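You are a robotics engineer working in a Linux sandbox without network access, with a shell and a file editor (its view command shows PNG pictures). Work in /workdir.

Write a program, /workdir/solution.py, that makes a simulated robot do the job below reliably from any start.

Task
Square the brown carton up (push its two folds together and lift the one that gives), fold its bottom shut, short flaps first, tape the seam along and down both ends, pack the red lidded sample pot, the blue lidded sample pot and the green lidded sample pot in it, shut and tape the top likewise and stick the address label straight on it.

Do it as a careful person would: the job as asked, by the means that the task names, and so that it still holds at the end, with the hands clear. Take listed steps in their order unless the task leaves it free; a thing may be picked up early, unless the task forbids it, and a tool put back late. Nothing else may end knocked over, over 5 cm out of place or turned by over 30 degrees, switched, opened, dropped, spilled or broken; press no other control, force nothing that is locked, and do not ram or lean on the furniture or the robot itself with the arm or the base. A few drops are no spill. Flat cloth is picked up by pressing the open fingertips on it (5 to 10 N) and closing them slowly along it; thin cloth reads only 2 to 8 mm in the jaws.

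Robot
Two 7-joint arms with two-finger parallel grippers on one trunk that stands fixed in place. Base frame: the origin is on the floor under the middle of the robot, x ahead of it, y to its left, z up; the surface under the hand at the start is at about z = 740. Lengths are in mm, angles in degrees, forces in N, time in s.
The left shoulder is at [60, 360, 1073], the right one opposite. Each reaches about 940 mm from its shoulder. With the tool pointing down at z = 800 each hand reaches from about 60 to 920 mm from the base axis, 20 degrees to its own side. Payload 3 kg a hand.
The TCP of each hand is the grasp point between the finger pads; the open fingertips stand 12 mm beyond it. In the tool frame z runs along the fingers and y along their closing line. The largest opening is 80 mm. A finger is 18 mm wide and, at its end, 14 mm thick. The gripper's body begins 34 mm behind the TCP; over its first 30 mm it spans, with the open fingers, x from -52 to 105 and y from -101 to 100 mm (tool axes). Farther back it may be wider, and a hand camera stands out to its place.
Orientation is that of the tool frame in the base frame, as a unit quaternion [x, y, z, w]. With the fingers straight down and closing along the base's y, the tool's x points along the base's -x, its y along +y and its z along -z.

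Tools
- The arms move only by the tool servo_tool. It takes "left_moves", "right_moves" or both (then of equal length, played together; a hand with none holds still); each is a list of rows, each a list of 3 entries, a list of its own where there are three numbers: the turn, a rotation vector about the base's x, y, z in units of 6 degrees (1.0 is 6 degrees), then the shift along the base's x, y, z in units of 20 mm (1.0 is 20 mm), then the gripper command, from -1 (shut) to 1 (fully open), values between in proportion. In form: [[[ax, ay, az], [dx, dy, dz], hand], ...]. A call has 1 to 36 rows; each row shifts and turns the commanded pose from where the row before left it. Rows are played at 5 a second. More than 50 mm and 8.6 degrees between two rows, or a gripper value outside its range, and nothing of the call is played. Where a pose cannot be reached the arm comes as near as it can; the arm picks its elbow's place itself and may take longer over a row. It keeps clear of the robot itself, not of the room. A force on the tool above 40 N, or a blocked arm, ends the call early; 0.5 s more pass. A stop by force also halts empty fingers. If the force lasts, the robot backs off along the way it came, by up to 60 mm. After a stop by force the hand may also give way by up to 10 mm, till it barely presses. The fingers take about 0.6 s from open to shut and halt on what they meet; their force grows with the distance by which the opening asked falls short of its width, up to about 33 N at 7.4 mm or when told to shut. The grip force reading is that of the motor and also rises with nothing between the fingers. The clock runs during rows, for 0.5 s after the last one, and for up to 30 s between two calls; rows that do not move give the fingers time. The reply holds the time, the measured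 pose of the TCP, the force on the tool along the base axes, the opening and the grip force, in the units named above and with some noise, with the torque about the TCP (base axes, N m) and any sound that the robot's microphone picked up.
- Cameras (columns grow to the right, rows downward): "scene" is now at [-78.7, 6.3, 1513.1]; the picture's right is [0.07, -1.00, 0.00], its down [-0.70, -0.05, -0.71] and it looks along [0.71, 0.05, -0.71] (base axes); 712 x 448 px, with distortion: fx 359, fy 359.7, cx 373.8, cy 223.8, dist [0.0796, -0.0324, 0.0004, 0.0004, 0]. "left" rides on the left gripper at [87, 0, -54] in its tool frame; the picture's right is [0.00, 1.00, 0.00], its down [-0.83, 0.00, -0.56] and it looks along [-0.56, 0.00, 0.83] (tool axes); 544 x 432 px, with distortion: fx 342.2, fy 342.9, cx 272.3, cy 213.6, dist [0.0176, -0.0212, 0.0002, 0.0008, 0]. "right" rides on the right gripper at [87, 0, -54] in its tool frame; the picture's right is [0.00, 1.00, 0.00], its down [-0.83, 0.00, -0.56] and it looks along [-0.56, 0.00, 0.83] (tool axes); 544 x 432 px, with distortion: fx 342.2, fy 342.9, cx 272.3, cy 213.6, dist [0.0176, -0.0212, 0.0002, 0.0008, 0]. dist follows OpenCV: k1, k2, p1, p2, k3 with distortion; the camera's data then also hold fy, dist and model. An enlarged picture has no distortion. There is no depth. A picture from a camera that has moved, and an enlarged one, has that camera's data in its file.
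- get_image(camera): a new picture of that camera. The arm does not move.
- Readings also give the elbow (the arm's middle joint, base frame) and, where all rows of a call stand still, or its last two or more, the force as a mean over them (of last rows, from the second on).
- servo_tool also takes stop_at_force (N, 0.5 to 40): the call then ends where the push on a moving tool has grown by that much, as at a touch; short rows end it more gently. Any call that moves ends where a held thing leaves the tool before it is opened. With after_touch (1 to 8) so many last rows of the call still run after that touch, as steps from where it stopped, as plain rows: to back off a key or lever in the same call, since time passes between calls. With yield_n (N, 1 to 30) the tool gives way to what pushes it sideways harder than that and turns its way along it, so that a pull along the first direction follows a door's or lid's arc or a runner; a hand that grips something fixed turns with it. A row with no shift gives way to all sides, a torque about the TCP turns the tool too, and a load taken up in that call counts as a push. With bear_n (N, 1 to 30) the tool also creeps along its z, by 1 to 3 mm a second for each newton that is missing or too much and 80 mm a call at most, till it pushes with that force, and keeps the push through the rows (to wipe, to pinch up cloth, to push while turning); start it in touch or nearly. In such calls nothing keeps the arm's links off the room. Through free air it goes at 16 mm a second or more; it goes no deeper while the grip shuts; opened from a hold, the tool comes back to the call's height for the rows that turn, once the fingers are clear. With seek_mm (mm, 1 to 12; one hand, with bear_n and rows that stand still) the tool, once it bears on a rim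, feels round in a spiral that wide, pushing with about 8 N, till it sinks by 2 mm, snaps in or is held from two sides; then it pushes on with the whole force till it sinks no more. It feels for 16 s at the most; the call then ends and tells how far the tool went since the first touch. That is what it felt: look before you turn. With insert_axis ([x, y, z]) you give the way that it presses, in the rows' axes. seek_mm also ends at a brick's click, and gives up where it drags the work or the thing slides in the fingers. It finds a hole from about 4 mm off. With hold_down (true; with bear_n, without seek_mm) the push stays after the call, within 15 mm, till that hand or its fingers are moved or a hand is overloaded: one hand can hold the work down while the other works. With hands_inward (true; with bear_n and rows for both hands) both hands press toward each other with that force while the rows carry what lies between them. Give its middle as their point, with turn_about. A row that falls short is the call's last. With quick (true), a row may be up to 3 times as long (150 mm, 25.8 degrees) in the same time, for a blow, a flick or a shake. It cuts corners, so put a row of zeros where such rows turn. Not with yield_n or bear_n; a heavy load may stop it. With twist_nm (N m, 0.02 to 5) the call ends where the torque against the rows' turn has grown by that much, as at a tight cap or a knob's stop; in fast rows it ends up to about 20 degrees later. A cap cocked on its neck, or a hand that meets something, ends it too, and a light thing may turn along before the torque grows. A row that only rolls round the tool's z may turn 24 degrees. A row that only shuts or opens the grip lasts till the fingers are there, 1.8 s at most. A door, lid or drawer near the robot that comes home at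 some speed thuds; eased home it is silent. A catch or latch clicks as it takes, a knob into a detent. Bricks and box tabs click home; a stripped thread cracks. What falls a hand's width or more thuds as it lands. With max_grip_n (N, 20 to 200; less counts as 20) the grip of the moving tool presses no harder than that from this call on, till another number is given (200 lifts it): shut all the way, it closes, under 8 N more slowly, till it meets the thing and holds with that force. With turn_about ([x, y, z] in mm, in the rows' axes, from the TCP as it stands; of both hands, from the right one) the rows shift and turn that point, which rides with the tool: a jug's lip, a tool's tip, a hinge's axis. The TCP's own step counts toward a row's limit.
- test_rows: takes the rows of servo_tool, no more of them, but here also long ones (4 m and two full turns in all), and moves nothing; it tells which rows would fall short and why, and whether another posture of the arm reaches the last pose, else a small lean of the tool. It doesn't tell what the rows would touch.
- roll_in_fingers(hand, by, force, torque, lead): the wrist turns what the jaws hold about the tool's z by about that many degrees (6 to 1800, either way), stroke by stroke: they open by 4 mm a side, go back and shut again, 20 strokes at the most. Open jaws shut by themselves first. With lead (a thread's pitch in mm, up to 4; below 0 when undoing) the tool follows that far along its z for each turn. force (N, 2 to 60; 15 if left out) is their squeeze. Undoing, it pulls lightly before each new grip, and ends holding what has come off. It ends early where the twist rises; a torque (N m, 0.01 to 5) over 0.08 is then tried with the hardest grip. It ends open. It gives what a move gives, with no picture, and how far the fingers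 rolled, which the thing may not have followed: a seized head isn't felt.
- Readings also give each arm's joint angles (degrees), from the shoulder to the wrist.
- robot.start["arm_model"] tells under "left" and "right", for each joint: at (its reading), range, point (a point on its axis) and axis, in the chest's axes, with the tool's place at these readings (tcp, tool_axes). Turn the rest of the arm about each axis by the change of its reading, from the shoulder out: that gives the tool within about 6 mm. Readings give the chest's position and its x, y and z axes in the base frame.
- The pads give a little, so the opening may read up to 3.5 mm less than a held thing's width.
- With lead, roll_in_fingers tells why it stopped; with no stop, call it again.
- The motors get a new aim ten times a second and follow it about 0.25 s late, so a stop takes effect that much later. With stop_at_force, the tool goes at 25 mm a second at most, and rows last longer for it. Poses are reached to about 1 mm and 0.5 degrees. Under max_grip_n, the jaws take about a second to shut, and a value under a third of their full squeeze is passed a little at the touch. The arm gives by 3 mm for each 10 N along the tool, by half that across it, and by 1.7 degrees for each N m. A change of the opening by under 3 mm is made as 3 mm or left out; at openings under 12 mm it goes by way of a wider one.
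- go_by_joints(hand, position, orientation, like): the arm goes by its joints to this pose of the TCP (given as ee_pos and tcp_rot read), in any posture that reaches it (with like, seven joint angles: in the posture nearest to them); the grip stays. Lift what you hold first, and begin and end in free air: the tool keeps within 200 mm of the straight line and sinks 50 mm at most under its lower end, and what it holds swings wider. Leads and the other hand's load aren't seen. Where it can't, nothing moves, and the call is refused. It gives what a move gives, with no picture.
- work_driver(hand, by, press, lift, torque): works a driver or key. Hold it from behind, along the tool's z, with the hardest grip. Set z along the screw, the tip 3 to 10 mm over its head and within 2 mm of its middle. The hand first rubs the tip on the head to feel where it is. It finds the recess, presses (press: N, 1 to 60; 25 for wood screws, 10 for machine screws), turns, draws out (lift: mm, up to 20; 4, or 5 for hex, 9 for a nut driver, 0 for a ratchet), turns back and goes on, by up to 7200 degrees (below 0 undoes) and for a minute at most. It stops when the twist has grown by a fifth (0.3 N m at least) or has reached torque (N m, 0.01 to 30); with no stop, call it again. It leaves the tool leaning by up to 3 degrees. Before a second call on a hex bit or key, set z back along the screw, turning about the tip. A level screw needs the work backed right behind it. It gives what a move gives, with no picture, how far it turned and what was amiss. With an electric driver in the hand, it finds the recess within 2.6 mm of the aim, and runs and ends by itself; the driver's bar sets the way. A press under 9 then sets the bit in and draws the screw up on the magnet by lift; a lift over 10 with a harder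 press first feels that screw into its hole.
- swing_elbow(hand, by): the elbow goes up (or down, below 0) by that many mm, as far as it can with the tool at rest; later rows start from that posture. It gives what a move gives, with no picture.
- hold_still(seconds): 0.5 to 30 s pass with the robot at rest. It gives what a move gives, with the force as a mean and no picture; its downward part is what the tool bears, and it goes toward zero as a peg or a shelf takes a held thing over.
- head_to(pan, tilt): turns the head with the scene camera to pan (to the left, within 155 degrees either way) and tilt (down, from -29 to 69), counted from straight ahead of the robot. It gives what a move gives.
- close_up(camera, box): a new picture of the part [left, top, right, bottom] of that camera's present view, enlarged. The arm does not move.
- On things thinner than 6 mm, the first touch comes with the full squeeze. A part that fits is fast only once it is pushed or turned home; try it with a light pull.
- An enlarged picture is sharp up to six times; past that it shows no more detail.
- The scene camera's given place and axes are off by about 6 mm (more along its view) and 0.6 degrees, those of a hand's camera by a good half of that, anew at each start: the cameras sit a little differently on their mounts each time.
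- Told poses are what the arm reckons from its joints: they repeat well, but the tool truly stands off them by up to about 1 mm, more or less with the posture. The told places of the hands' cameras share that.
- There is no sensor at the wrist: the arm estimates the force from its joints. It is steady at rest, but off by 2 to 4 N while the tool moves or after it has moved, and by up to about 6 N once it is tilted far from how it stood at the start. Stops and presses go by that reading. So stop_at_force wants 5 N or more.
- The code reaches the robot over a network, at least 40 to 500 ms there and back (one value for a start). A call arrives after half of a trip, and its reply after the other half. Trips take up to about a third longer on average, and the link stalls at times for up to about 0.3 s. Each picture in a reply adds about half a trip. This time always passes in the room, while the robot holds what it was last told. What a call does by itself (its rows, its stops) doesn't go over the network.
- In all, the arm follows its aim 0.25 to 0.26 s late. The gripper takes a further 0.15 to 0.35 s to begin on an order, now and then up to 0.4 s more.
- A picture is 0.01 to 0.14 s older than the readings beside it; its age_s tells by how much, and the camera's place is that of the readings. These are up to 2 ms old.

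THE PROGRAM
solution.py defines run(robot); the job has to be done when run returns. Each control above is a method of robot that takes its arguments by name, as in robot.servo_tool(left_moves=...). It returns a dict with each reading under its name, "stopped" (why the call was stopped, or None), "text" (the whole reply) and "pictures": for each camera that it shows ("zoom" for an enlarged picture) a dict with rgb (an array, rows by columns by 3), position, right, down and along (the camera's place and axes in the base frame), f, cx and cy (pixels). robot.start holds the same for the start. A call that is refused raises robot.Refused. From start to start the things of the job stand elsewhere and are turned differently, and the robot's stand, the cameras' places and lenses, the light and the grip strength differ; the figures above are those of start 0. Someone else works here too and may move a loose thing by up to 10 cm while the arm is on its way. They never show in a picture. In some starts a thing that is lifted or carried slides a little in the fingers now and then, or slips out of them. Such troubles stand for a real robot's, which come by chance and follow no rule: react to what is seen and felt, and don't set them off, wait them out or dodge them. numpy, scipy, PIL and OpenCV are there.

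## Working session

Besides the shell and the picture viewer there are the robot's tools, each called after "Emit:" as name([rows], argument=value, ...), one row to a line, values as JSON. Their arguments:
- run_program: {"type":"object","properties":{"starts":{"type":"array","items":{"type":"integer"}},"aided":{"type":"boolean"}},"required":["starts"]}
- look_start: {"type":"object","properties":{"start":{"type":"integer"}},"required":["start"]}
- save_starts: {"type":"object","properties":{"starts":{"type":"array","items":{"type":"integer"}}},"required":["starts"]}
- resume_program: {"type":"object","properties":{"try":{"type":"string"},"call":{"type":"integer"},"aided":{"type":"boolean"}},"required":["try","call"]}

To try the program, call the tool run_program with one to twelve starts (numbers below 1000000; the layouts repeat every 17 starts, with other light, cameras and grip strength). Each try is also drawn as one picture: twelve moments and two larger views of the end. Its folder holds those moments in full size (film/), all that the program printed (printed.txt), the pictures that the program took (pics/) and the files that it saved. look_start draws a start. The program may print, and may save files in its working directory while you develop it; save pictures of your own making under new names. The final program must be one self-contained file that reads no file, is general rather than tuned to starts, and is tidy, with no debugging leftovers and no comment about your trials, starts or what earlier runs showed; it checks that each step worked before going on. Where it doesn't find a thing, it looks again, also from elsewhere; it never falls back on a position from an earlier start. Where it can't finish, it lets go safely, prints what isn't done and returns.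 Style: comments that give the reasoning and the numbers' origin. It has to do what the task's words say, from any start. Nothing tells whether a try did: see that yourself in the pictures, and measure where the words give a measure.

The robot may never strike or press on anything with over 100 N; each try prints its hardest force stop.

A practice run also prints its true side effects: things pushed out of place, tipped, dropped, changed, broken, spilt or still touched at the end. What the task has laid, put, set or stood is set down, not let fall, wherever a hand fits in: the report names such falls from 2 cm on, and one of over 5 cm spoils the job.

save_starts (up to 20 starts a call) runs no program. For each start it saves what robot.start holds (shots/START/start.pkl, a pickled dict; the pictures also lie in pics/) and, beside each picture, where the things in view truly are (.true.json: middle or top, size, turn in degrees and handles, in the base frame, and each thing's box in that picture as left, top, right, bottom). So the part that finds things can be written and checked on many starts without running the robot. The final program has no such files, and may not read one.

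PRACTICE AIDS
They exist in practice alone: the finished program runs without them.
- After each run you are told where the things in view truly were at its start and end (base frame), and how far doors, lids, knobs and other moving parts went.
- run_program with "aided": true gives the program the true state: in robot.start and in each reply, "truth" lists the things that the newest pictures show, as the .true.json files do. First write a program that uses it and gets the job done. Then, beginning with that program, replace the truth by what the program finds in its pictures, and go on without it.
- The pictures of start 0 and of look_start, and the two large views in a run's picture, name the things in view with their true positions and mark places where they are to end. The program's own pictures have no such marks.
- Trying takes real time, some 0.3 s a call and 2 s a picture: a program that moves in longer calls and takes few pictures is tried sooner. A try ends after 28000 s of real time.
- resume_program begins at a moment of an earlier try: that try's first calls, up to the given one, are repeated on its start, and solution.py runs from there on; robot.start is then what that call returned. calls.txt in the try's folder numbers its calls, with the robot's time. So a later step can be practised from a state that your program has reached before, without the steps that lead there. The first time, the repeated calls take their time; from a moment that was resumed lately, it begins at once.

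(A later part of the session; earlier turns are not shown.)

```bash
cd /workdir && cat src/c_job.py
```

```text
# --------------------------------------------------------------------------------------------- job

PARK = {'left': Pose(vec(560, 380, 1080), DOWN, 80.0), 'right': Pose(vec(560, -330, 1080), DOWN, 80.0)}

# Postures (joint angles): at rest with the elbow up, and the left arm with its elbow out to the side.
AT_REST = (0, -8, 0, 127, 0, 62, 0)
ELBOW_OUT = (-70, 65, 68, 130, -115, 35, -10)

# Where the work is done, ahead of the robot: near enough for the gun to reach round the far end, and so
# near the table's edge that the hands stay clear of the leaflet behind and can get low at the near end.
SQUARING_X, STATION_X, FINAL_X = 575.0, 605.0, 660.0

# Places (x, y) in the carton, then heading and tilt of the pot as it is set down and the lean of the
# fingers on it: chosen so that the wide gripper clears the walls, the open flaps and the earlier pots.
POT_SLOTS = {'red': (42, -38, -17.5, -22, 20), 'blue': (47, 22, 33.5, -21, 14), 'green': (-48, 0, -28, 17, 19)}
CARTON_FLOOR = TABLE + 7.5

# The gun is held this far ahead of the middle of its handle: as near to its weight as the roll lets the fingers.
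GUN_GRIP = 62.0
ROLLER = vec(234.8 - GUN_GRIP, -33.1, 2.5)        # from there, in the gun's axes
TAPE_ASIDE = TAPE_WIDTH / 4                       # at most: half of what the tape should lap over each flap

# The leaflet shows the label beside the middle of the top; this far aside, it ends 5 mm inside the edge.
LABEL_ASIDE = 30.0

ALL_SHUT = dict.fromkeys(FLAPS, SHUT)


def view_pose(target, heading, tilt, distance):
    """The pose whose camera looks at the target along a heading, tilt degrees off the vertical. The part
    of the picture that the fingers leave free is centred 27 degrees off the tool's axis."""
    R = rot(Z, heading) @ rot(Y, 27 - tilt) @ DOWN
    return Pose(target - R @ (CAMERA_AT + distance * vec(-sind(27), 0, cosd(27))), R, 80.0)


class Job:
    """Every step starts from what was last seen and ends with a check, so a failed one can be done again."""

    def __init__(self, robot):
        self.arms = Arms(robot)
        self.eyes = Eyes(self.arms)
        self.carton = self.expected = self.board = self.feeder = None
        self.loose = {}             # the gun and the pots that are not packed yet, by name
        self.gun = None             # how the tape gun sits in the right hand
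        self.station = None         # where the squared carton is worked on
        self.release = None         # how to put down what the hands carry just now

    def plan(self):
        return [('find the things', self.survey),
                ('square the carton', self.square),
                ('stand the carton bottom up', self.stand_up),
                ('fold the short bottom flaps', self.fold_bottom_ends),
                ('turn the seam toward the robot', self.turn_lengthwise),
                ('shut and tape the bottom', self.seal),
                ('turn the carton over', self.turn_over),
                ('open the top flaps', self.splay),
                ('pack the pots', self.pack),
                ('fold the short top flaps', self.fold_top_ends),
                ('shut and tape the top', self.seal),
                ('lay the label on', self.lay_label),
                ('press the label down', self.press_label),
                ('push the carton back from the edge', self.push_back)]

    def attempt(self, step, tries=3):
        for left in reversed(range(tries)):
            try:
                return step()
            except (Failed, self.arms.robot.Refused) as trouble:
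                self.let_go()
                require(left, trouble)
                print(f'Trying again: {trouble}.')
                if self.station:
                    self.look(self.expected, flaps=FLAPS * 2)       # twice, as each flap hides parts of the others

    def let_go(self):
        """Puts down what is carried and takes both hands clear. A stop on the way does not hinder the rest."""
        release, self.release = self.release, None
        for action in filter(None, (release, self.park)):
            for _ in range(2):
                with suppress(Failed, self.arms.robot.Refused):
                    action()
                    break

    # ---- getting about and looking

    def park(self, *hands):
        """Takes hands up and out to their own sides, and only there turns them back."""
        arms, hands = self.arms, hands or tuple(SIDE)
        paths = {}
        for hand in hands:
            p = arms.aim[hand].p
            up = vec(min(p[0], 720), p[1] + 30 * SIDE[hand], max(p[2], 1050))
            out = vec(PARK[hand].p[0], (up[1] + PARK[hand].p[1]) / 2, max(up[2], 1080))
            paths[hand] = [Pose(up), Pose(out), PARK[hand]]
        try:
            arms.move(**paths)
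        except OutOfReach:      # the hands are up by now, but a wrist has wound itself up
            for hand in hands:
                arms.go_by_joints(hand, PARK[hand], AT_REST)
        for hand in hands:
            arms.unwind(hand, 30)

    def look(self, expected, hands=tuple(SIDE), flaps=()):
        """Finds the carton, either as expected or still as it was, and the named flaps at any angle."""
        eyes, target, views = self.eyes, expected.middle(), []
        self.expected = expected
        for heading, tilt in ((55, 40), (105, 38), (75, 50)):
            self.arms.move(**{hand: view_pose(target, -heading * SIDE[hand], tilt, 410) for hand in hands})
            views += eyes.take(hands, None if views else target)
            if len(views) < 3:      # one hand has to look from two sides to tell a shift from a shear
                continue
            guesses = [expected, self.carton]
            if expected.rests_on == 'side':     # the folds may have sprung back to any angle
                guesses += [replace(expected, shear=shear) for shear in (8.0, 16.0, 25.0, 45.0, 57.0, 70.0)]
            carton = eyes.find(guesses, views) or eyes.find(guesses, views, 144, 48)
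            if carton:
                for name in reversed(flaps) if carton.rests_on in CREASE_Z else ():     # the long ones hide the short
                    carton = replace(carton, **{name: flap_angle(carton, name, views)})
                (self.carton,), _ = eyes.refine([carton], views, learn=len(hands) == 2)
                for hand in hands if len(hands) == 2 else ():
                    self.arms.unwind(hand, 40)
                return self.carton
        raise Failed('the carton is not to be seen')

    def others(self, thing):
        return [solid for other in (self.carton, *self.loose.values()) if other.name != thing.name
                for solid in other.solids()]

    def seek(self, thing, hand):
        """Finds a thing that is not where it was: it may have been moved by 100 mm, or have dropped."""
        target = thing.frame(BOARD_TOP + 30).origin
        self.park(hand)
        for heading, tilt in ((0, 15), (60, 25), (-40, 25)):
            self.arms.move(**{hand: view_pose(target, -heading * SIDE[hand], tilt, 400)})
            seen = self.eyes.find([thing], self.eyes.take([hand], target, 300), 168, 48, self.others(thing))
            if seen:
                foot = BOARD_TOP if self.board.bears(seen) else TABLE
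                return seen if isinstance(seen, Feeder) else replace(seen, foot=foot)
        raise Failed(f'the {thing.name} is not to be seen')

    def approach(self, hand, thing, poses, posture=None):
        """Takes the hand along poses(thing) and looks from each, since someone may move the thing while
        the arm is on its way. It is measured from all but the last, which is too near to show it whole.
        If a posture is given, the arm takes it up in the free air over the last pose."""
        for _ in range(4):
            *far, _ = poses(thing)
            for stage in range(len(far)):
                self.arms.move(**{hand: poses(thing)[stage]})
                seen = self.eyes.find([thing], self.eyes.take([hand]), fixed=self.others(thing))
                if not seen:
                    break
                thing = seen
            else:
                last = poses(thing)[-1]
                if posture:
                    self.arms.go_by_joints(hand, shifted(last, 140 * Z), posture)
                self.arms.move(**{hand: last}, step=25)
                if self.eyes.still_there(thing, self.eyes.take([hand]), self.others(thing)):
                    return thing
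            thing = self.seek(thing, hand)
        raise Failed(f'the {thing.name} does not stay in its place')

    def pick(self, name, grip_of, width, heights):
        """Lifts the gun or a pot through those heights with the right hand, again if it slips out. Returns
        the grip's pose at the place where it lay at first, since it belongs there."""
        arms, home = self.arms, None
        for _ in range(4):
            thing = self.loose[name] = self.approach(
                'right', self.loose[name], lambda thing: [shifted(grip_of(thing), up * Z) for up in (130, 38)])
            grip, home = grip_of(thing), home or thing
            if not arms.move(right=grip, step=5, stop_at_force=15, may_stop=True):
                arms.move(right=Pose(gap=0))
                if abs(arms.gap('right') - width) < 3:
                    arms.move(right=[Pose(grip.p + up * Z) for up in heights], step=20, may_stop=True)
                    if abs(arms.gap('right') - width) < 3:
                        self.loose[name] = home
                        return grip_of(home)
            print(f'Trying again: the {name} is not in the hand.')
            arms.move(right=Pose(gap=grip.gap))
            arms.move(right=Pose(grip.p + heights[-1] * Z))
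        raise Failed(f'the {name} cannot be picked up')

    def put_back(self, grip, lift):
        """Sets what the right hand carries down where it was taken, by touch."""
        arms, held = self.arms, grip._replace(gap=None)
        self.release = None
        if arms.gap('right') > 10:      # else it has slipped out on the way
            arms.move(right=[shifted(held, lift * Z), shifted(held, 30 * Z)])
            arms.move(right=shifted(held, -5 * Z), step=4, stop_at_force=6, may_stop=True)
            arms.move(right=Pose(gap=grip.gap))
            arms.move(right=shifted(grip, 150 * Z), step=20)

    def top_frame(self):
        """Level with the upper long creases, x ahead and y to the left along the carton's sides."""
        carton = self.carton
        return Frame((carton.x, carton.y, CREASE_Z[carton.rests_on]), nearest(carton.yaw, 0, 90))

    def survey(self):
        """Finds everything on the table. Fitting the large things to views from many sides also tells how
        the cameras sit on their mounts, which the small things and all later looks depend on."""
        arms, eyes = self.arms, self.eyes
        table, reach = vec(700, 0, TABLE + 20), (204, 564)

        def everywhere(guess, views):
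            seen = eyes.find([guess], views, reach, 54)
            require(seen, f'the {guess.name} is not to be seen')
            return seen

        arms.call('head_to', pan=0, tilt=45)
        self.park()
        if self.carton:     # a second try: from elsewhere
            arms.move(**{hand: view_pose(table + side * 280 * Y, -30 * side, 25, 420) for hand, side in SIDE.items()})
        self.carton = Carton(*table[:2], -90, 'side', FLAT)
        overview = eyes.take(SIDE, table, 480)
        guesses = self.carton, Board(*table[:2]), Feeder(*table[:2])
        large = [search(guess, overview, reach, 54)[0] for guess in guesses]
        large, _ = eyes.refine(large, overview, blurs=(8, 8, 6, 6, 4, 4, 3, 3))
        middle, views = large[0].middle(), list(overview)
        middle[:2] = np.clip(middle[:2], (550, -150), (780, 200))
        for heading, tilt, distance, aside in ((0, 27, 330, 150), (50, 40, 420, 0), (95, 35, 380, 0)):
            arms.move(**{hand: view_pose(middle + side * aside * Y, -heading * side, tilt, distance)
                         for hand, side in SIDE.items()})
            views += eyes.take(SIDE)
        views += eyes.take((), middle)
        blurs = (8, 6, 5, 4, 3, 3, 2, 2, 1.5, 1.5, 1, 1, 1)
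        large, shares = eyes.refine(large, views, blurs=blurs)
        for thing, share in zip(large, shares):
            require(share > 0.25, f'the {thing.name} is not to be seen')
        (self.carton, self.board, self.feeder), _ = eyes.refine(large, views, blurs=blurs, learn=True)
        for guess in (Gun(*table[:2]), *(Pot(*table[:2], colour=colour) for colour in POT_SLOTS)):
            self.loose[guess.name] = everywhere(guess, overview)
        # The station leaves the open flaps room beside the board. If that puts it far to the left, the
        # carton is turned toward the right shoulder, so that the gun still reaches its far end.
        y = self.board_edge() + 190
        self.station = Thing(STATION_X, y, -np.clip((y + 30) / 10, 0, 12))
        self.expected = self.carton

    def board_edge(self):
        """The y of the board's left edge, beside the place of work."""
        board = self.board
        return board.y + 115 / cosd(board.yaw) + (SQUARING_X - board.x) * np.tan(np.radians(board.yaw))

    # ---- squaring

    def square(self):
        if self.carton.shear < 25:
            self.slide_flat()
            self.push_folds()
            require(self.carton.shear > 25, 'the carton stayed flat')
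        if self.carton.shear < 70:
            self.overfold()
            require(self.carton.shear > 70, 'the carton sprang back')

    def slide_flat(self):
        """Drags the flat carton straight, with just a finger's room between its right fold and the board."""
        arms, start = self.arms, self.carton
        goal = replace(start, x=SQUARING_X, y=self.board_edge() + 29 + FLAT_RIGHT, yaw=-90.0, shear=FLAT)

        def press(side, part, height):
            # The two layers are 7 and 8 mm thick under the hands, so a height of 4 presses with about 8 N.
            x, y, yaw = (getattr(start, name) * (1 - part) + getattr(goal, name) * part for name in ('x', 'y', 'yaw'))
            along = -60 if side > 0 else 200
            return Frame((x, y, TABLE), yaw).tips((along, 0, height + (side < 0)), down(side * X), 0)

        arms.both(press, [(0, 200), (0, 25)])
        arms.both(press, [(0, 4)], step=5)
        require(self.eyes.still_there(start, self.eyes.take(SIDE, start.middle())), 'the carton was moved')
        arms.both(press, [(1, 4)], step=8, turn=2)
        arms.both(press, [(1, 40), (1, 250)])
        require(self.look(goal).apart(goal) < 15, 'the carton did not slide to its place')

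    def push_folds(self):
        """Pushes the two folds together and lifts the right one, which gives, along its arc. The left fold
        lies on the table; it follows to the right, which keeps the rising wall's hands off the feeder."""
        arms, frame = self.arms, self.carton.frame()
        near, gap, first, top = -28, 16, max(self.carton.shear, FLAT), 84

        def slide(angle):
< truncated lines 280-616 >
... open')     # it would spring back to 45

    def hold_side(self):
        """The left hand moves out of the gun's way, onto the left flap beside the tape."""
        arms, frame, start = self.arms, self.top_frame(), self.arms.aim['left']

        def pose(off, z):
            return frame.tips((0, 52 + off, z + CARD / 2), leaning(1, 45, Y), 80, x=FINGER)

        arms.move(left=shifted(start, 40 * Z), step=10)
        arms.move(left=[shifted(start, vec(0, 160, 80)), pose(70, 50), pose(0, 12)])
        arms.move(left=pose(0, -8), step=6)

    # ---- tape

    def seal(self):
        """Shuts the long flaps and tapes them. They hold if both edges of the strip are seen to lie level,
        since a flap that sprang open would take its edge up with it."""
        self.hold_seam(self.shut_in_turn() if self.carton.right < -20 else self.shut_together())
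        self.tape()
        carton = self.carton = replace(self.look(replace(self.carton, **ALL_SHUT)), **ALL_SHUT)
        seam = Tape(carton.x, carton.y, carton.yaw, CREASE_Z[carton.rests_on] + CARD / 2)
        strip = self.eyes.find([seam], self.eyes.take(SIDE, carton.middle()), 0, 6)
        require(strip, 'the tape does not hold the flaps')
        aside = max(abs(seam.frame().local(strip.frame().point(end, 0, 0))[1]) for end in (-HALF_L, HALF_L))
        require(aside < TAPE_ASIDE, 'the tape lies beside the seam')
        print(f'The tape lies within {aside:.0f} mm of the seam.')

    def tape(self):
        """Tapes the seam while the left hand holds the carton, a second time if the first strip is in doubt."""
        arms, hold = self.arms, self.arms.aim['left']
        self.fetch_gun()
        arms.move(left=hold, right=self.gun_pose(115, 40, -10))
        arms.nudge('left', -np.clip((16 - arms.force('left')[2]) / STIFFNESS, 0, 4) * Z)
        require(arms.force('left')[2] > 10, 'the left hand does not hold the carton against the pull of the tape')
        for halfway in (self.hold_side, lambda: None):
            whole = self.lay_strip(halfway)
            if self.inspect_gun() < TAPE_ASIDE and whole:
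                break
        else:
            raise Failed('the tape does not run along the seam from wall to wall in one piece')
        self.return_gun()
        arms.nudge('left', vec(0, 20, 40), step=15)
        self.park()

    def gun_pose(self, x, z, lean, frame=None):
        """The roller's axle at x and z from the middle of the seam, the handle leaning toward the robot."""
        frame = frame or self.top_frame()
        gun = frame.R @ rot(-Y, lean) @ np.column_stack([-Z, X, -Y])
        return self.gun.correct(Pose(frame.point(x, 0, z + CARD / 2) - gun @ ROLLER, gun @ DOWN))

    def fetch_gun(self):
        def grip_of(gun):
            rest = gun.frame(gun.foot + HANDLE_HEIGHT - 2)
            return Pose(rest.point(GUN_GRIP, 0, 0), rest.R @ DOWN, 44)

        for _ in range(3):
            self.park('right')
            # The head's weight twists the grip with 0.3 N m, nearly all that weak jaws hold: no jerk on top of it.
            grip = self.pick('tape gun', grip_of, 21.8, np.r_[np.cumsum(steps(4, 20, 2)), 170])
            self.gun, self.release = Held(0, 0, 0, self.loose['tape gun'], grip), self.return_gun
            self.arms.move(right=Pose(vec(650, grip.p[1] + 60, self.gun_pose(0, 40, 0).p[2])), step=20)
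            self.inspect_gun()
            if max(-self.gun.x, self.gun.y) < 10:       # else the pads are too far back, or half off the handle
                return
            self.return_gun()
        raise Failed('the tape gun does not stay in the fingers')

    def inspect_gun(self):
        """Held upright and to the right of the scene camera, where the hand does not hide it, the gun shows
        how it sits in the fingers. Returns how far its roller has slid across the seam since the last time."""
        aside = Frame((STATION_X, -145, self.top_frame().origin[2]), 0)
        self.arms.move(right=self.gun_pose(115, 40, -10, aside), step=20)
        before = replace(self.gun, hand=self.arms.aim['right'])
        views = self.eyes.take((), before.hand.p, 260)
        seen = self.eyes.in_hand(before, views, range(-66, 7, 6), range(-6, 25, 6))
        require(seen, 'the tape gun sits badly in the hand')
        self.gun, roller = seen, DOWN.T @ ROLLER
        return abs((seen.place_of(roller) - before.place_of(roller)) @ self.top_frame().R[:, 1])

    def return_gun(self):
        arms, high = self.arms, self.gun_pose(0, 70, 0).p[2]
        x, y, z = arms.aim['right'].p
        arms.move(right=[Pose(vec(x, y, max(z, high))), Pose(vec(min(x, 620), self.carton.y - 200, high))])
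        self.put_back(self.gun.correct(self.gun.grip), 250)

    def lay_strip(self, halfway):
        """Rolls one strip up the far wall, along the seam and down the near wall, and pulls it off there.
        Returns whether it was heard to run off the roll (a rip every 30 mm) all the way and to part only then.

        The roller touches a wall with its axle at x = 116 and the top at z = 12.5; the tape takes from about
        5 N on. It ends about 8 mm short of the walls' middle, to keep off the tails of the other seam."""
        arms, tail = self.arms, -42

        def roll(*points, step=5):
            arms.sounds.clear()
            arms.move(right=[self.gun_pose(*point) for point in points], step=step, turn=4)
            return set(arms.sounds)

        # A push across the gun pries weak jaws open before the tape takes. It still grows as they are pried
        # further, so it deepens till the tape is heard. That needs a moment at rest, and the roller sinks by
        # a fifth of the way that the gun gives.
        roll((126, 30, -5), (126, tail, -5), step=20)
        free_force, free_torque = arms.force('right')[2], arms.torque('right')[1]
        x, far = 108, set()
        for z, deeper in ((tail, 24), (tail + 14, 12), (tail + 28, 6)):
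            for x in range(x, x - deeper - 1, -6):
                if roll(*[(x, z + (112 - x) / 5, -5)] * 3):
                    break
            far.update(arms.sounds)
            require(far, 'the tape does not take on the far wall')
        # The jaws cannot force the roller over an edge, so it goes round through the air and draws the tape
        # after it. Held back at the far edge it would twist the wrist by -0.8 N m, against +0.4 on the top.
        top = roll((125, -10, -5), (124, 10, -15), (113, 19, -15), (101, 19, -15), (99, 8, -15), (87, 8, -15))
        require(arms.torque('right')[1] > free_torque - 0.2, 'the tape gun is caught at the far edge')
        # The push on the top, meant to be 9 N, tells better than a picture how far the gun juts from the hand.
        missing = 9 - (arms.force('right')[2] - free_force)
        self.gun = replace(self.gun, x=self.gun.x + np.clip(missing / STIFFNESS, -4, 4))
        top |= roll((87, 8, -15), (30, 8, -10))
        halfway()
        top |= roll((-50, 8, 0), (-90, 8, 0), (-100, 9, 0))
        # On the near wall the gun lies level and pushes lengthwise: a push across it would add to the
        # leverage of its own weight and pry weak jaws open.
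        top |= roll((-112, 13, 0), *np.linspace((-122, 6, 20), (-124, -10, 86), 12), step=10)
        for x in (-110, -107, -104):
            near = roll((-122, -10, 86), (x, -10, 86), (x, tail, 86))
            if near:
                break
        roll((-130, tail, 60), (-140, -26, 40), (-150, -10, 20), (-140, 50, 0), (-110, 70, 0), step=10)
        return far == top == near == {'rip'}

    # ---- pots

    def pack(self):
        self.park()
        for colour in POT_SLOTS:
            if f'{colour} pot' in self.loose:
                self.pack_pot(colour)
        self.park('right')
        carton = self.look(self.carton)
        views = self.eyes.take(SIDE)
        for colour in POT_SLOTS:
            pot = Pot(carton.x, carton.y, colour=colour, foot=CARTON_FLOOR)
            require(self.eyes.find([pot], views, 90, fixed=carton.solids()), f'the {colour} pot is not in the carton')

    def pack_pot(self, colour):
        """Takes a pot by its lid with leaning fingers and lowers it in tilted, till its foot is 7 mm over the
        floor: the gripper is too wide to go deeper into the carton."""
        arms, frame, name = self.arms, self.top_frame(), f'{colour} pot'
        x, y, heading, tilt, lean = POT_SLOTS[colour]
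        height, drop, carry = POT_HEIGHT + TIP - 10.5, 7, 980        # the tips reach 10.5 mm down the lid
        R = leaning(1, lean, -Y)

        def grip_of(pot):
            """Turned as little as lets the open fingers down beside the pot without touching other things."""
            at = pot.frame(pot.foot + height).origin
            tips = np.array(list(product((-13, 0, 13), (-47, -30, 30, 47), [TIP])))
            turns = sorted(range(-75, 76, 15), key=abs)
            others = self.others(pot)
            blocked = [hidden(at + tips @ (rot(Z, turn) @ R).T, at + 9999 * Z, others).sum() for turn in turns]
            return Pose(at, rot(Z, turns[np.argmin(blocked)]) @ R, 58)

        arms.move(right=Pose(vec(*grip_of(self.loose[name]).p[:2], carry + 20), R))
        grip = self.pick(name, grip_of, 47, [carry - BOARD_TOP - height])
        self.release = lambda: (arms.move(right=Pose(vec(*arms.aim['right'].p[:2], carry))), self.put_back(grip, 190))
        tilted = rot(Z, heading) @ rot(Y, tilt)
        foot = vec(x, y, drop + POT_RADIUS * abs(sind(tilt)))
        foot += rot(Z, heading) @ X * np.sign(tilt) * POT_RADIUS * (1 - cosd(tilt))
        at = frame.point(*(foot + tilted @ Z * height)) + (CARTON_FLOOR - frame.origin[2]) * Z
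        arms.move(right=[Pose(vec(*at[:2], carry), frame.R @ rot(Z, heading) @ R), Pose(R=frame.R @ tilted @ R)])
        arms.move(right=Pose(at + 25 * Z), step=20)
        arms.move(right=Pose(at), step=5)
        self.release = None
        arms.move(right=Pose(gap=60))
        del self.loose[name]
        arms.move(right=Pose(vec(*at[:2], carry + 10)), step=20)

    # ---- label

    def dab(self, x, y, z):
        """The right hand's shut fingertips over the top, leaning away from the left hand."""
        return self.top_frame().tips((x, y, z + CARD / 2), rot(Z, 40) @ leaning(-1, 30, -Y), 0, x=FINGER)

    def lay_label(self):
        """Pinches the label's free end, peels it up and lays it along the top, far end first. The right
        hand pins that end down, so that the label stays behind when the left one lets go."""
        arms, top = self.arms, self.top_frame()

        def pinch(frame, x, y, z, gap, dip=42):
            """Places the tip of the lower finger, which takes 14 mm of the 30 that jut out of the feeder.
            With less dip, the wrist cannot bend up far enough."""
            return frame.tips((x - LABEL_LENGTH / 2 + 14, y, z), rot(Y, dip - 90) @ down(Y), gap, y=-gap / 2)

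        def poses(feeder):
            frame = feeder.frame(FEEDER_TOP)
            return [view_pose(frame.origin, feeder.yaw, 12, 300), view_pose(frame.origin, feeder.yaw, 12, 190),
                    pinch(frame, -60, 0, 6, 50)]

        def lay(x, z, gap=0):
            return held.correct(pinch(top, x, LABEL_ASIDE, z, gap, 45))

        def back_on_feeder():
            arms.nudge('left', 100 * Z)
            arms.move(left=[pinch(feeder, 10, 0, 170, 0), pinch(feeder, 0, 0, 20, 0)], step=20)
            arms.move(left=[pinch(feeder, 0, 0, 10, 30)] * 3 + [pinch(feeder, -60, 0, 20, 30)], step=10)

        self.park()
        self.feeder = self.approach('left', self.feeder, poses, ELBOW_OUT)
        feeder = self.feeder.frame(FEEDER_TOP)
        arms.move(left=[pinch(feeder, -30, 0, -15, 34), pinch(feeder, -3, 0, -15, 34)], step=10)
        # The lower finger rises almost straight up as the jaws shut; on its own slant it would shove the feeder.
        arms.move(left=[pinch(feeder, 4 - 7 * part, 0, 11 - 26 * part, 34 * part) for part in steps(1, 0, 0.125)[1:]])
        arms.move(left=Pose(gap=0))
        self.release = back_on_feeder
        arms.move(left=pinch(feeder, 6, 0, 35, 0), step=5)
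        arms.move(left=pinch(feeder, 10, 0, 170, 0), step=15)
        # In the fingers it points along them and droops by about 7 degrees.
        held = Held(0, 0, 0, self.feeder.label(), pinch(feeder, 0, 0, 0, 0, -7))
        arms.go_by_joints('left', lay(8, 150), ELBOW_OUT)
        for heading, tilt in ((150, 35), (120, 45)):
            arms.move(left=lay(8, 120), right=view_pose(top.point(-10, LABEL_ASIDE, 80), heading, tilt, 260), step=25)
            views = self.eyes.take(['right'])
            seen = self.eyes.in_hand(replace(held, hand=arms.aim['left']), views, range(-12, 13, 6), (-6, 0, 6))
            if seen:
                break
        require(seen, 'the label is not in the hand')
        held = seen
        arms.move(left=lay(8, 70), right=self.dab(80, -110, 120), step=15)
        self.release = None
        arms.move(left=[lay(8, 36), lay(4, 25), lay(1, 19)], step=5)
        arms.move(right=self.dab(38, 12, 25), step=25)
        arms.move(right=self.dab(38, 12, -4), step=5)       # about 9 N
        arms.move(left=[lay(-3, 16, 10)] * 3 + [lay(-19, 18, 10), lay(-33, 26, 10)], step=4)
        arms.move(left=lay(-60, 90, 10), step=20)

    def press_label(self):
        """Dabs the label down from end to end, since wiping would drag the carton, and measures how it lies."""
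        arms = self.arms
        self.park('left')
        arms.move(right=self.dab(38, 12, 12), step=8)
        arms.move(right=[self.dab(x, LABEL_ASIDE, z) for x in (38, 12, -12, -38) for z in (12, -4, -4, -4, 12)], step=6)
        arms.move(right=self.dab(0, -60, 100))
        carton = self.look(self.carton)
        guess = Label(carton.x, carton.y, carton.yaw, CREASE_Z['bottom'] + CARD / 2)
        label = self.eyes.find([guess], self.eyes.take(SIDE), 60, 30)
        require(label, 'the label is not on the carton')
        print(f'The label lies {abs(label.yaw - carton.yaw):.0f} degrees off the line of the carton.')

    def push_back(self):
        """The carton's near end juts over the table's edge; two fingers on its top slide it back."""
        arms, top, by = self.arms, self.top_frame(), FINAL_X - self.carton.x

        def pose(x, z):
            return shifted(top.tips((0, 0, z + CARD / 2), DOWN, 80), x * X)

        self.park('left')
        arms.move(right=[pose(0, 100), pose(0, 15)])
        arms.move(right=[pose(0, -5), pose(by, -5), pose(by, 15)], step=6)       # about 7 N
        self.park()
        require(self.look(replace(self.carton, x=FINAL_X)).x > FINAL_X - 20, 'the carton did not slide')
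        self.park()


def run(robot):
    job = Job(robot)
    plan = job.plan()
    for index, (_, step) in enumerate(plan):
        try:
            job.attempt(step)
        except (Failed, robot.Refused) as trouble:
            print(f'Stopped, as {trouble}. Not done: {"; ".join(name for name, _ in plan[index:])}.')
            return
    print('Done.')
```

```bash
cd /workdir && ls runs/123_start62/pics/*.png | xargs -n1 basename | tr '\n' ' '; echo; sed -n 280,620p src/c_job.py
```

```text
000_left.png 000_right.png 000_scene.png 003_left.png 004_right.png 005_scene.png 006_zoom.png 009_left.png 010_right.png 012_left.png 013_right.png 016_left.png 017_right.png 018_zoom.png 022_left.png 023_right.png 024_zoom.png 030_left.png 031_right.png 032_zoom.png 052_left.png 053_right.png 054_zoom.png 077_left.png 078_right.png 079_zoom.png 091_left.png 092_right.png 093_zoom.png 102_left.png 103_right.png 104_zoom.png 115_left.png 116_right.png 117_zoom.png 126_left.png 127_zoom.png 130_left.png 138_right.png 139_zoom.png 141_right.png 145_right.png 147_right.png 153_left.png 154_right.png 155_zoom.png 163_left.png 164_zoom.png 166_left.png 174_right.png 175_zoom.png 177_right.png 182_right.png 184_right.png 191_zoom.png 210_zoom.png 220_left.png 221_right.png 222_zoom.png 223_left.png 224_right.png 225_zoom.png 234_left.png 235_right.png 236_zoom.png 245_left.png 246_right.png 247_zoom.png 261_left.png 262_right.png 263_zoom.png 268_right.png 270_right.png 282_right.png 284_right.png 295_right.png 298_right.png 309_left.png 310_right.png 311_zoom.png 312_left.png 313_right.png 325_left.png 326_right.png 327_zoom.png 336_right.png 337_zoom.png 339_right.png 346_left.png 347_zoom.png 349_left.png 356_right.png 357_zoom.png 359_right.png 364_right.png 366_right.png 372_zoom.png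 390_zoom.png 401_left.png 402_right.png 403_zoom.png 404_left.png 405_right.png 406_zoom.png 409_left.png 411_left.png 414_left.png 423_right.png 438_left.png 439_right.png 440_zoom.png 443_left.png 444_right.png 450_left.png 451_right.png 452_zoom.png 
            return np.interp(angle, [max(first, 20), 55, top], [0, 36, 50])

        def force(angle):
            # Only friction lifts the fold: it needs a hard push at first and less as the walls gain leverage.
            return np.interp(angle, [6, 11, 20, 32, 47], [33, 28, 20, 13, 5])

        def squeeze(angle):
            return force(angle) / 2.4 + slack       # the arms give by about 2.4 N a millimetre

        def left(angle, off=0.0, up=0.0):
            lean = np.interp(angle, [45, top], [0, 28])
            # The fingertips stay 3 mm clear of the table as they slide: in touch with it they can jam.
            rise = 2 * FINGER * sind(lean)
            x = FLAT_LEFT + squeeze(angle) + slide(angle) - CARD * sind(angle) + rise / np.tan(np.radians(angle))
            z = np.interp(angle, [11, 25], [2, 3]) + rise
            return frame.tips((x - off, near, z + up), rot(Y, -lean) @ down(-X), gap, x=-FINGER)

        def right(angle, off=0.0, up=0.0):
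            x = FLAT_RIGHT - squeeze(angle) + slide(angle) + WIDTH * (cosd(angle) - 1) + CARD * sind(angle)
            # The tips meet the fold just under its crease, 8.4 mm up: pushed lower down, it stays shut.
            z = 5.5 + WIDTH * (sind(angle) - sind(FLAT))
            return frame.tips((x + off, near, z + up), down(-X), gap, x=FINGER)

        def push():
            return (arms.force('right') - arms.force('left')) @ frame.R[:, 0] / 2

        def sweep(angles, loose=False):
            ways = [(a, (squeeze(a) + 3) * loose) for a in angles]
            arms.move(left=[left(*way) for way in ways], right=[right(*way) for way in ways])

        slack = -force(first) / 2.4 - 6
        arms.move(left=[left(first, 0, 250), left(first, 0, 20)], right=[right(first, 0, 250), right(first, 0, 20)])
        arms.move(left=left(first), right=right(first), step=5)
        self.release = lambda: sweep(steps(arms.reached('right', right, first, top), first, 3), loose=True)
        free, slack = push(), -3.0
        for _ in range(3):
            arms.move(left=left(first), right=right(first), step=3)
            missing = force(first) - (push() - free)
            if missing < 1.5:
                break
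            slack += min(missing / 2.4, 4)
        self.expected = replace(self.carton, y=self.carton.y - 20, shear=12.0)
        sweep([a for a in np.r_[steps(FLAT, 11, 0.7), steps(11, 41, 2.5)[1:]] if a > first])
        require(push() - free < 17, 'the carton stayed flat')
        self.expected = replace(self.carton, y=self.carton.y - 46, shear=34.0)
        sweep(steps(41, top, 3)[1:])
        self.release = None
        # The stiff folds spring back to about a third of the way; the right hand lets them down gently.
        arms.move(right=[right(a, slide(top) - slide(a) + (top - a) * 0.15) for a in steps(top - 4, 34, 4)])
        arms.move(left=left(top, 2, 15), right=right(34, 50, 25), step=10)
        arms.move(left=left(top, 2, 250), right=right(34, 50, 180))
        self.look(self.expected)

    def overfold(self):
        """Folds the carton well past square, so that it springs back to square. The right hand holds its
        raised corner between both fingers and presses it down, so the carton shears instead of tipping."""
        arms, frame, rest = self.arms, self.carton.frame(), self.carton.shear
        firm_at, top = 85, 136
        travel = max(0, self.carton.y - self.board_edge() - 154)      # to the right, for room to fold over

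        def slide(angle):
            return np.interp(angle, [rest, max(66, rest + 5)], [0, travel]) - LENGTH / 2

        def backstop(angle, off=0.0, up=0.0):
            # The fingertips stay on one spot, 23 mm up the wall: sliding upward they would lift the carton.
            lean = np.interp(angle, [40, 72], [0, 35])
            z = CARD + 23 * sind(angle) + CARD * cosd(angle)
            x = slide(angle) + 23 * cosd(angle) - CARD * sind(angle) + 1.5
            x -= off + 1.2 * max(0, angle - 87)
            return frame.tips((x, -28, z + up), rot(Y, -lean) @ down(-X), 16, x=-FINGER)

        def corner(angle, press, off=0.0):
            # One fingertip lies on the upper wall and the other 25 mm down the side wall.
            tilt = np.degrees(np.arcsin((CARD + 25 * sind(angle) + CARD * cosd(angle)) / 80))
            x = LENGTH + WIDTH * cosd(angle) + CARD * sind(angle)
            z = CARD + WIDTH * sind(angle) - CARD * cosd(angle)
            x -= min(25 * cosd(angle), 25 * sind(angle) * np.tan(np.radians(tilt))) + 4
            z -= 25 * sind(angle) + press
            return frame.tips((x + slide(angle) + off, 0, z), rot(Y, tilt) @ down(-Y), 80, y=-40)

        def press(angle):
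            return np.interp(angle, [94, 108, 125], [depth, 0.7 * depth, 3])

        def let_back():
            # The folds spring back by about 50 degrees from wherever they were bent to.
            reached = arms.reached('right', lambda angle: corner(angle, 0), rest, top)
            back = max(rest, reached - 46)
            arms.move(right=[corner(a, 0, slide(reached) - slide(a)) for a in steps(reached, back, 3.5)])
            arms.nudge('right', frame.R @ vec(15, 0, 30), step=8)
            arms.nudge('right', frame.R @ vec(65, 0, 100))

        arms.move(left=backstop(rest, 12, 250), right=corner(rest, -150, 12))
        arms.move(left=backstop(rest, 12, 40), right=corner(rest, -40, 12))
        arms.move(left=backstop(rest, 12), right=corner(rest, -3, 12), step=12)
        self.expected = replace(self.carton, y=self.carton.y - travel + 6, shear=80.0)
        self.release = let_back
        free, depth = arms.force('right')[2], 5.0
        angles = steps(rest, firm_at, 3)
        arms.move(left=[backstop(a) for a in angles],
                  right=[corner(a, np.interp(a, [60, firm_at], [-4, 0])) for a in angles])
        for _ in range(3):      # 22 N on top gives the table enough grip once the left hand has to leave
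            arms.move(right=corner(firm_at, depth), step=1.5)
            missing = 22 - (arms.force('right')[2] - free)
            if missing < 2.5:
                break
            depth += min(missing / 2.6, 5)
        angles = steps(firm_at, 100, 1.5)
        arms.move(left=[backstop(a) for a in angles], right=[corner(a, press(a)) for a in angles])
        arms.move(left=[backstop(100, 25, 10), backstop(100, 50, 260)], step=20)
        arms.move(right=[corner(a, press(a)) for a in steps(100, top, 2)])
        self.release = None
        let_back()
        self.look(self.expected)

    # ---- turning the carton about

    def tumble(self, start, goal, half, offset, pitch, lift, sag=0.0):
        """Clamps the carton between both hands and sets it down a quarter turn forward. Start and goal are
        (x, y, z, yaw) of its middle; the fingertips press half mm from there, at offset (x, z)."""
        arms = self.arms

        def clamp(side, part, out, up=0.0, across=0.0):
            x, y, _, yaw = vec(*start) * (1 - part) + vec(*goal) * part
            z = np.interp(part, [0, .15, .4, .7, 1], [start[2], start[2] + 50, lift, lift, goal[2] + 25])
            pitched = rot(Y, np.interp(part, [.08, .92], [0, 90]))
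            at = pitched @ vec(offset[0], 0, offset[1]) + vec(0, side * (half + out) + across, up)
            R = pitched @ rot(Y, pitch) @ leaning(side, 50, -side * Y)
            return Frame((x, y, z), yaw).tips(at, R, 50, x=FINGER)

        def set_down():
            drop = max(arms.aim['left'].p[2] - TABLE - 60, 0)
            arms.move(**{hand: shifted(arms.aim[hand], -drop * Z) for hand in SIDE}, stop_at_force=8, may_stop=True)
            arms.move(**{hand: shifted(arms.aim[hand], side * 25 * Y) for hand, side in SIDE.items()}, step=8)

        arms.both(clamp, [(0, 70, 170, sag), (0, 35, 60, sag)])
        arms.both(clamp, [(0, 15, 0, sag)], step=20)
        arms.both(clamp, [(0, -4)], step=4)         # about 8 N a side
        self.release = set_down
        arms.both(clamp, [(part, -4) for part in steps(0, 1, 1 / 24)[1:]])
        arms.both(clamp, [(1, -4, -25), (1, 10, -25)], step=5)
        self.release = None
        arms.both(clamp, [(1, 20, 40), (1, 70, 160)])

    def stand_up(self):
        carton, station = self.carton, self.station
        if carton.rests_on == 'side':
            self.expected = Carton(station.x, station.y, 90.0, 'flaps')
            # What is left of the shear has moved the upper walls aside; the clamp pushes them back.
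            self.tumble((carton.x, carton.y, TABLE + WIDTH / 2 + CARD, carton.yaw + 90),
                        (station.x, station.y, TABLE + FLAP + LONG_CREASE, 0),
                        LENGTH / 2 + CARD, (0, 20), -45, 905, sag=-90 / np.tan(np.radians(carton.shear)))
            require(self.look(self.expected).rests_on == 'flaps', 'the carton did not stand up')

    def turn_lengthwise(self):
        """Turns the carton on the table by a standing long flap."""
        arms, station = self.arms, self.station
        start = vec(self.carton.x, self.carton.y, nearest(self.carton.yaw - 90, 45, 180))
        goal = vec(station.x, station.y, station.yaw + 90)

        def hold(part, gap, up=0.0):
            x, y, yaw = start * (1 - part) + goal * part
            return Frame((x, y, CREASE_Z['flaps']), yaw).tips((-HALF_W, 0, 45 + up), down(Y), gap)

        self.expected = replace(self.carton, x=station.x, y=station.y, yaw=station.yaw,
                                shear=self.carton.shear, far=SHUT, near=SHUT, left=0.0, right=0.0)
        self.park('left')
        arms.move(right=[hold(0, 40, 110), hold(0, 40, 40)])
        arms.move(right=hold(0, 40), step=15)
        self.release = lambda: arms.move(right=Pose(gap=40))
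        arms.move(right=Pose(gap=0))
        arms.move(right=[hold(part, 0) for part in steps(0, 1, 0.05)])
        self.release = None
        arms.move(right=Pose(gap=40))
        arms.move(right=hold(1, 40, 90), step=20)
        require(self.look(self.expected).apart(station) < 20, 'the carton did not turn')

    def turn_over(self):
        station, half = self.station, WIDTH / 2 + CARD
        end_z = TABLE + LENGTH / 2 + CARD
        if self.carton.rests_on == 'flaps':
            carton = self.carton
            self.expected = Carton(station.x + 45, station.y, 0.0, 'end', **ALL_SHUT)
            self.tumble((carton.x, carton.y, CREASE_Z['flaps'] - LONG_CREASE, carton.yaw),
                        (station.x + 45, station.y, end_z, 0), half, (0, 0), -45, 925)
            self.look(self.expected)
        if self.carton.rests_on == 'end':
            carton = self.carton
            self.expected = Carton(station.x, station.y, station.yaw, 'bottom')
            self.tumble((carton.x, carton.y, end_z, carton.yaw),
                        (station.x, station.y, CREASE_Z['bottom'] - LONG_CREASE, station.yaw),
                        half, (-30, 35), -55, 925)
            self.look(self.expected)
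        require(self.carton.rests_on == 'bottom', 'the carton did not turn over')

    # ---- flaps

    def fold_bottom_ends(self):
        """Folds both short flaps in and on into the empty carton, so far that they spring back to level.
        The carton stands crosswise: each hand pushes with its inner finger."""
        arms, frame = self.arms, self.top_frame()
        crease = SHORT_CREASE - LONG_CREASE

        def pose(side, inward, z):
            return frame.tips((-8, side * (HALF_L - inward), crease + z), DOWN, 80)

        arms.both(pose, [(-110, 140), (-75, 45)])
        arms.both(pose, [(41 * sind(a) - 55, 41 * cosd(a) + 1) for a in steps(0, 88, 8)])
        arms.both(pose, [(-14, -22), (-24, -41), (-38, -42)], step=5)
        arms.both(pose, [(-24, -41), (-14, -22), (-16, 10), (-25, 95)], step=12)
        arms.both(pose, [(-70, 150)])
        carton = self.look(replace(self.carton, far=SHUT, near=SHUT), flaps=('far', 'near'))
        require(min(carton.far, carton.near) > 70, 'a short flap stayed up')
        self.carton = replace(carton, far=SHUT, near=SHUT)

    @staticmethod
    def end_pose(frame, side, length, z, gap, lean):
        """The left hand at the far end or the right one at the near end, its inner pad at that length."""
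        return frame.tips((side * (length + gap / 2), 0, z), leaning(side, lean, -side * Y), gap)

    def splay(self):
        """Bends all four top flaps far outward, so that they stay out of the gripper's way. Opposite flaps
        are pushed together, which keeps the light carton in its place."""
        arms, frame = self.arms, self.top_frame()
        crease = SHORT_CREASE - LONG_CREASE

        def long(side, angle, off=0.0, up=0.0):
            y = HALF_W + 52 * sind(angle) - CARD / 2 * cosd(angle)
            z = 52 * cosd(angle) + CARD / 2 * sind(angle)
            corner = np.interp(angle, [125, 155], [-FINGER, FINGER])
            return frame.tips((0, side * (y + off), z + up), leaning(side, 50, -side * Y), 50, x=corner)

        def short(side, length, z):
            return self.end_pose(frame, side, length, z + FINGER * sind(20), 44, 20)

        self.expected = replace(self.carton, far=-54.0, near=-54.0, left=-64.0, right=-64.0)
        arms.both(long, [(0, 60, 110), (0, 20, 70), (0, -18, 30)])
        arms.both(long, [(0, -20, 0)], step=10)
        arms.both(long, steps(0, 126, 6))
        arms.both(long, list(steps(120, 40, 10)) + [(30, 30, 50)])
        arms.both(short, [(93, 150), (93, 85)])
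        arms.both(short, [(93, 36)], step=12)
        arms.both(short, [(HALF_L + 38 * sind(a) - CARD / 2 * cosd(a), crease + 38 * cosd(a) + CARD / 2 * sind(a))
                          for a in steps(0, 90, 9)])
        arms.both(short, [(139, -16)], step=5)
        arms.both(short, [(139, 0), (130, 35), (115, 130)], step=15)
        self.park()
        carton = self.look(self.expected, flaps=FLAPS)
        require(max(getattr(carton, name) for name in FLAPS) < -40, 'a top flap stayed up')

    def fold_top_ends(self):
        """Brings the short flaps up by their rims and folds them in, as deep as the pots allow."""
        arms, frame = self.arms, self.top_frame()
        crease, start = SHORT_CREASE - LONG_CREASE, min(self.carton.far, self.carton.near, 0)

        def pose(side, length, z, lean=12):
            # The jaws open as the flap folds, which keeps the two grippers' bodies apart.
            gap = np.clip(2 * (102 - length), 0, 80)
            return self.end_pose(frame, side, length + THICK, z + FINGER * sind(lean), gap, lean)

        def rim(side, angle, off=0.0, up=0.0):
            return pose(side, HALF_L - FLAP * sind(angle) + 3 + off, crease + FLAP * cosd(angle) - 15 + up,
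                        np.interp(angle, [-50, 0], [28, 15]))

        self.expected = replace(self.carton, far=69.0, near=69.0)
        arms.move(**{hand: shifted(rim(side, start, -20, 130), side * 130 * Y) for hand, side in SIDE.items()})
        arms.both(rim, [(start, -10, 90), (start, 8, 35)])
        arms.both(rim, [(start, 8)], step=15)
        arms.both(rim, steps(start, 0, 5))
        arms.both(pose, [(HALF_L - 40 * sind(a), crease + np.interp(a, [0, 45], [54, 40]) * cosd(a) + 1)
                         for a in steps(0, 88, 6)])
        arms.both(pose, [(62, crease - 27)], step=5)
        arms.both(pose, [(62, 10), (62, 110)], step=12)
        self.park()
        carton = self.look(self.expected, flaps=('far', 'near'))
        require(min(carton.far, carton.near) > 50, 'a short flap stayed up')

    def long_flap(self, side, angle, along, off=0.0, up=0.0):
        """The pose that holds a long flap at an angle. A flap that leans out is pushed by its rim. From
        upright on, the fingertips roll on one spot of its face, since sliding would drag the carton."""
        lean = np.interp(angle, [-25, 20, 70], [0, 40, 50])
        on_rim = np.interp(angle, [-20, 0], [1, 0])
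        corner = np.interp(angle + lean, [85, 95], [-FINGER, FINGER])
        reach = np.interp(angle, [-20, 0, 20], [FLAP, 56, 51 - corner])
        y = HALF_W - reach * sind(angle) + CARD / 2 * cosd(angle)
        z = reach * cosd(angle) + CARD / 2 * sind(angle) - 15 * on_rim
        return self.top_frame().tips((along, side * (y + off), z + up), leaning(side, lean, side * Y), 36, x=corner)

    def shut_together(self):
        """Folds both long flaps at once near the far end, where a short flap lies under the fingers."""
        arms, start = self.arms, min(self.carton.left, self.carton.right)

        def pose(side, angle, off=0.0, up=0.0):
            return self.long_flap(side, angle, 62, off, up)

        arms.both(pose, [(start, 70, 130), (start, 30, 30)])
        arms.both(pose, [(start, 15 * cosd(start), 15 * sind(start))], step=15)
        arms.both(pose, steps(start, SHUT, 5))
        arms.move(right=pose(-1, SHUT, 0, -5), left=pose(1, SHUT), step=5)
        return 62

    def shut_in_turn(self):
        """The short top flaps spring half open: the right hand keeps both down till the left flap covers them."""
        arms, frame, left = self.arms, self.top_frame(), self.carton.left

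        def keep(z, y=-48):
            return frame.tips((0, y, z + SHORT_CREASE - LONG_CREASE + CARD / 2), leaning(-1, 12, -Y), 80, x=FINGER)

        def flap(side, angle, off=0.0, up=0.0):
            return self.long_flap(side, angle, -30 if side > 0 else 62, off, up)

        arms.move(left=flap(1, left, 50, 190), right=keep(200, -130))
        arms.move(left=flap(1, left, 10, 40), right=keep(60))
        arms.move(left=flap(1, left, 10), right=keep(-4), step=6)
        arms.move(left=[flap(1, a) for a in steps(left, SHUT, 5)] + [flap(1, SHUT, 0, -6)])
        arms.move(right=[keep(30, -58), keep(120, -110)], step=20)
        carton = self.look(replace(self.carton, far=SHUT, near=SHUT, left=SHUT), ['right'], ['right'])
        arms.move(right=[flap(-1, carton.right, 30, 150), flap(-1, carton.right, 10, 50)])
        arms.move(right=flap(-1, carton.right, 10), step=15)
        arms.move(right=[flap(-1, a) for a in steps(carton.right, SHUT, 5)] + [flap(-1, SHUT, 0, -5)])
        return -30

    def hold_seam(self, along):
        """The left hand leaves its flap and takes over both at the near end, which frees the right hand."""
        arms = self.arms

        def pose(y, z, gap):
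            return self.top_frame().tips((-70, y, z + CARD / 2), rot(Y, -30) @ DOWN, gap, x=FINGER)

        arms.move(left=[self.long_flap(1, a, along) for a in (70, 50, 30)] + [self.long_flap(1, 20, along, 40, 70)])
        self.look(replace(self.carton, **{**ALL_SHUT, 'left': 40.0}), ['left'], ['left'])
        arms.move(left=[shifted(pose(150, 190, 80), 30 * X), pose(35, 110, 80)])
        arms.move(left=pose(35, 58, 80), step=20)
        arms.move(left=[pose(5, 38, 80), pose(0, 22, 60), pose(0, 5, 50), pose(0, -8, 50)], step=6)
        arms.move(right=self.long_flap(-1, SHUT, 62, 40, 60), step=15)
        arms.nudge('right', vec(-30, -80, 80))
        carton = self.look(replace(self.carton, **ALL_SHUT), ['right'], ['left', 'right'])
        require(min(carton.left, carton.right) > 60, 'a long flap stayed open')     # it would spring back to 45

    def hold_side(self):
        """The left hand moves out of the gun's way, onto the left flap beside the tape."""
        arms, frame, start = self.arms, self.top_frame(), self.arms.aim['left']
```

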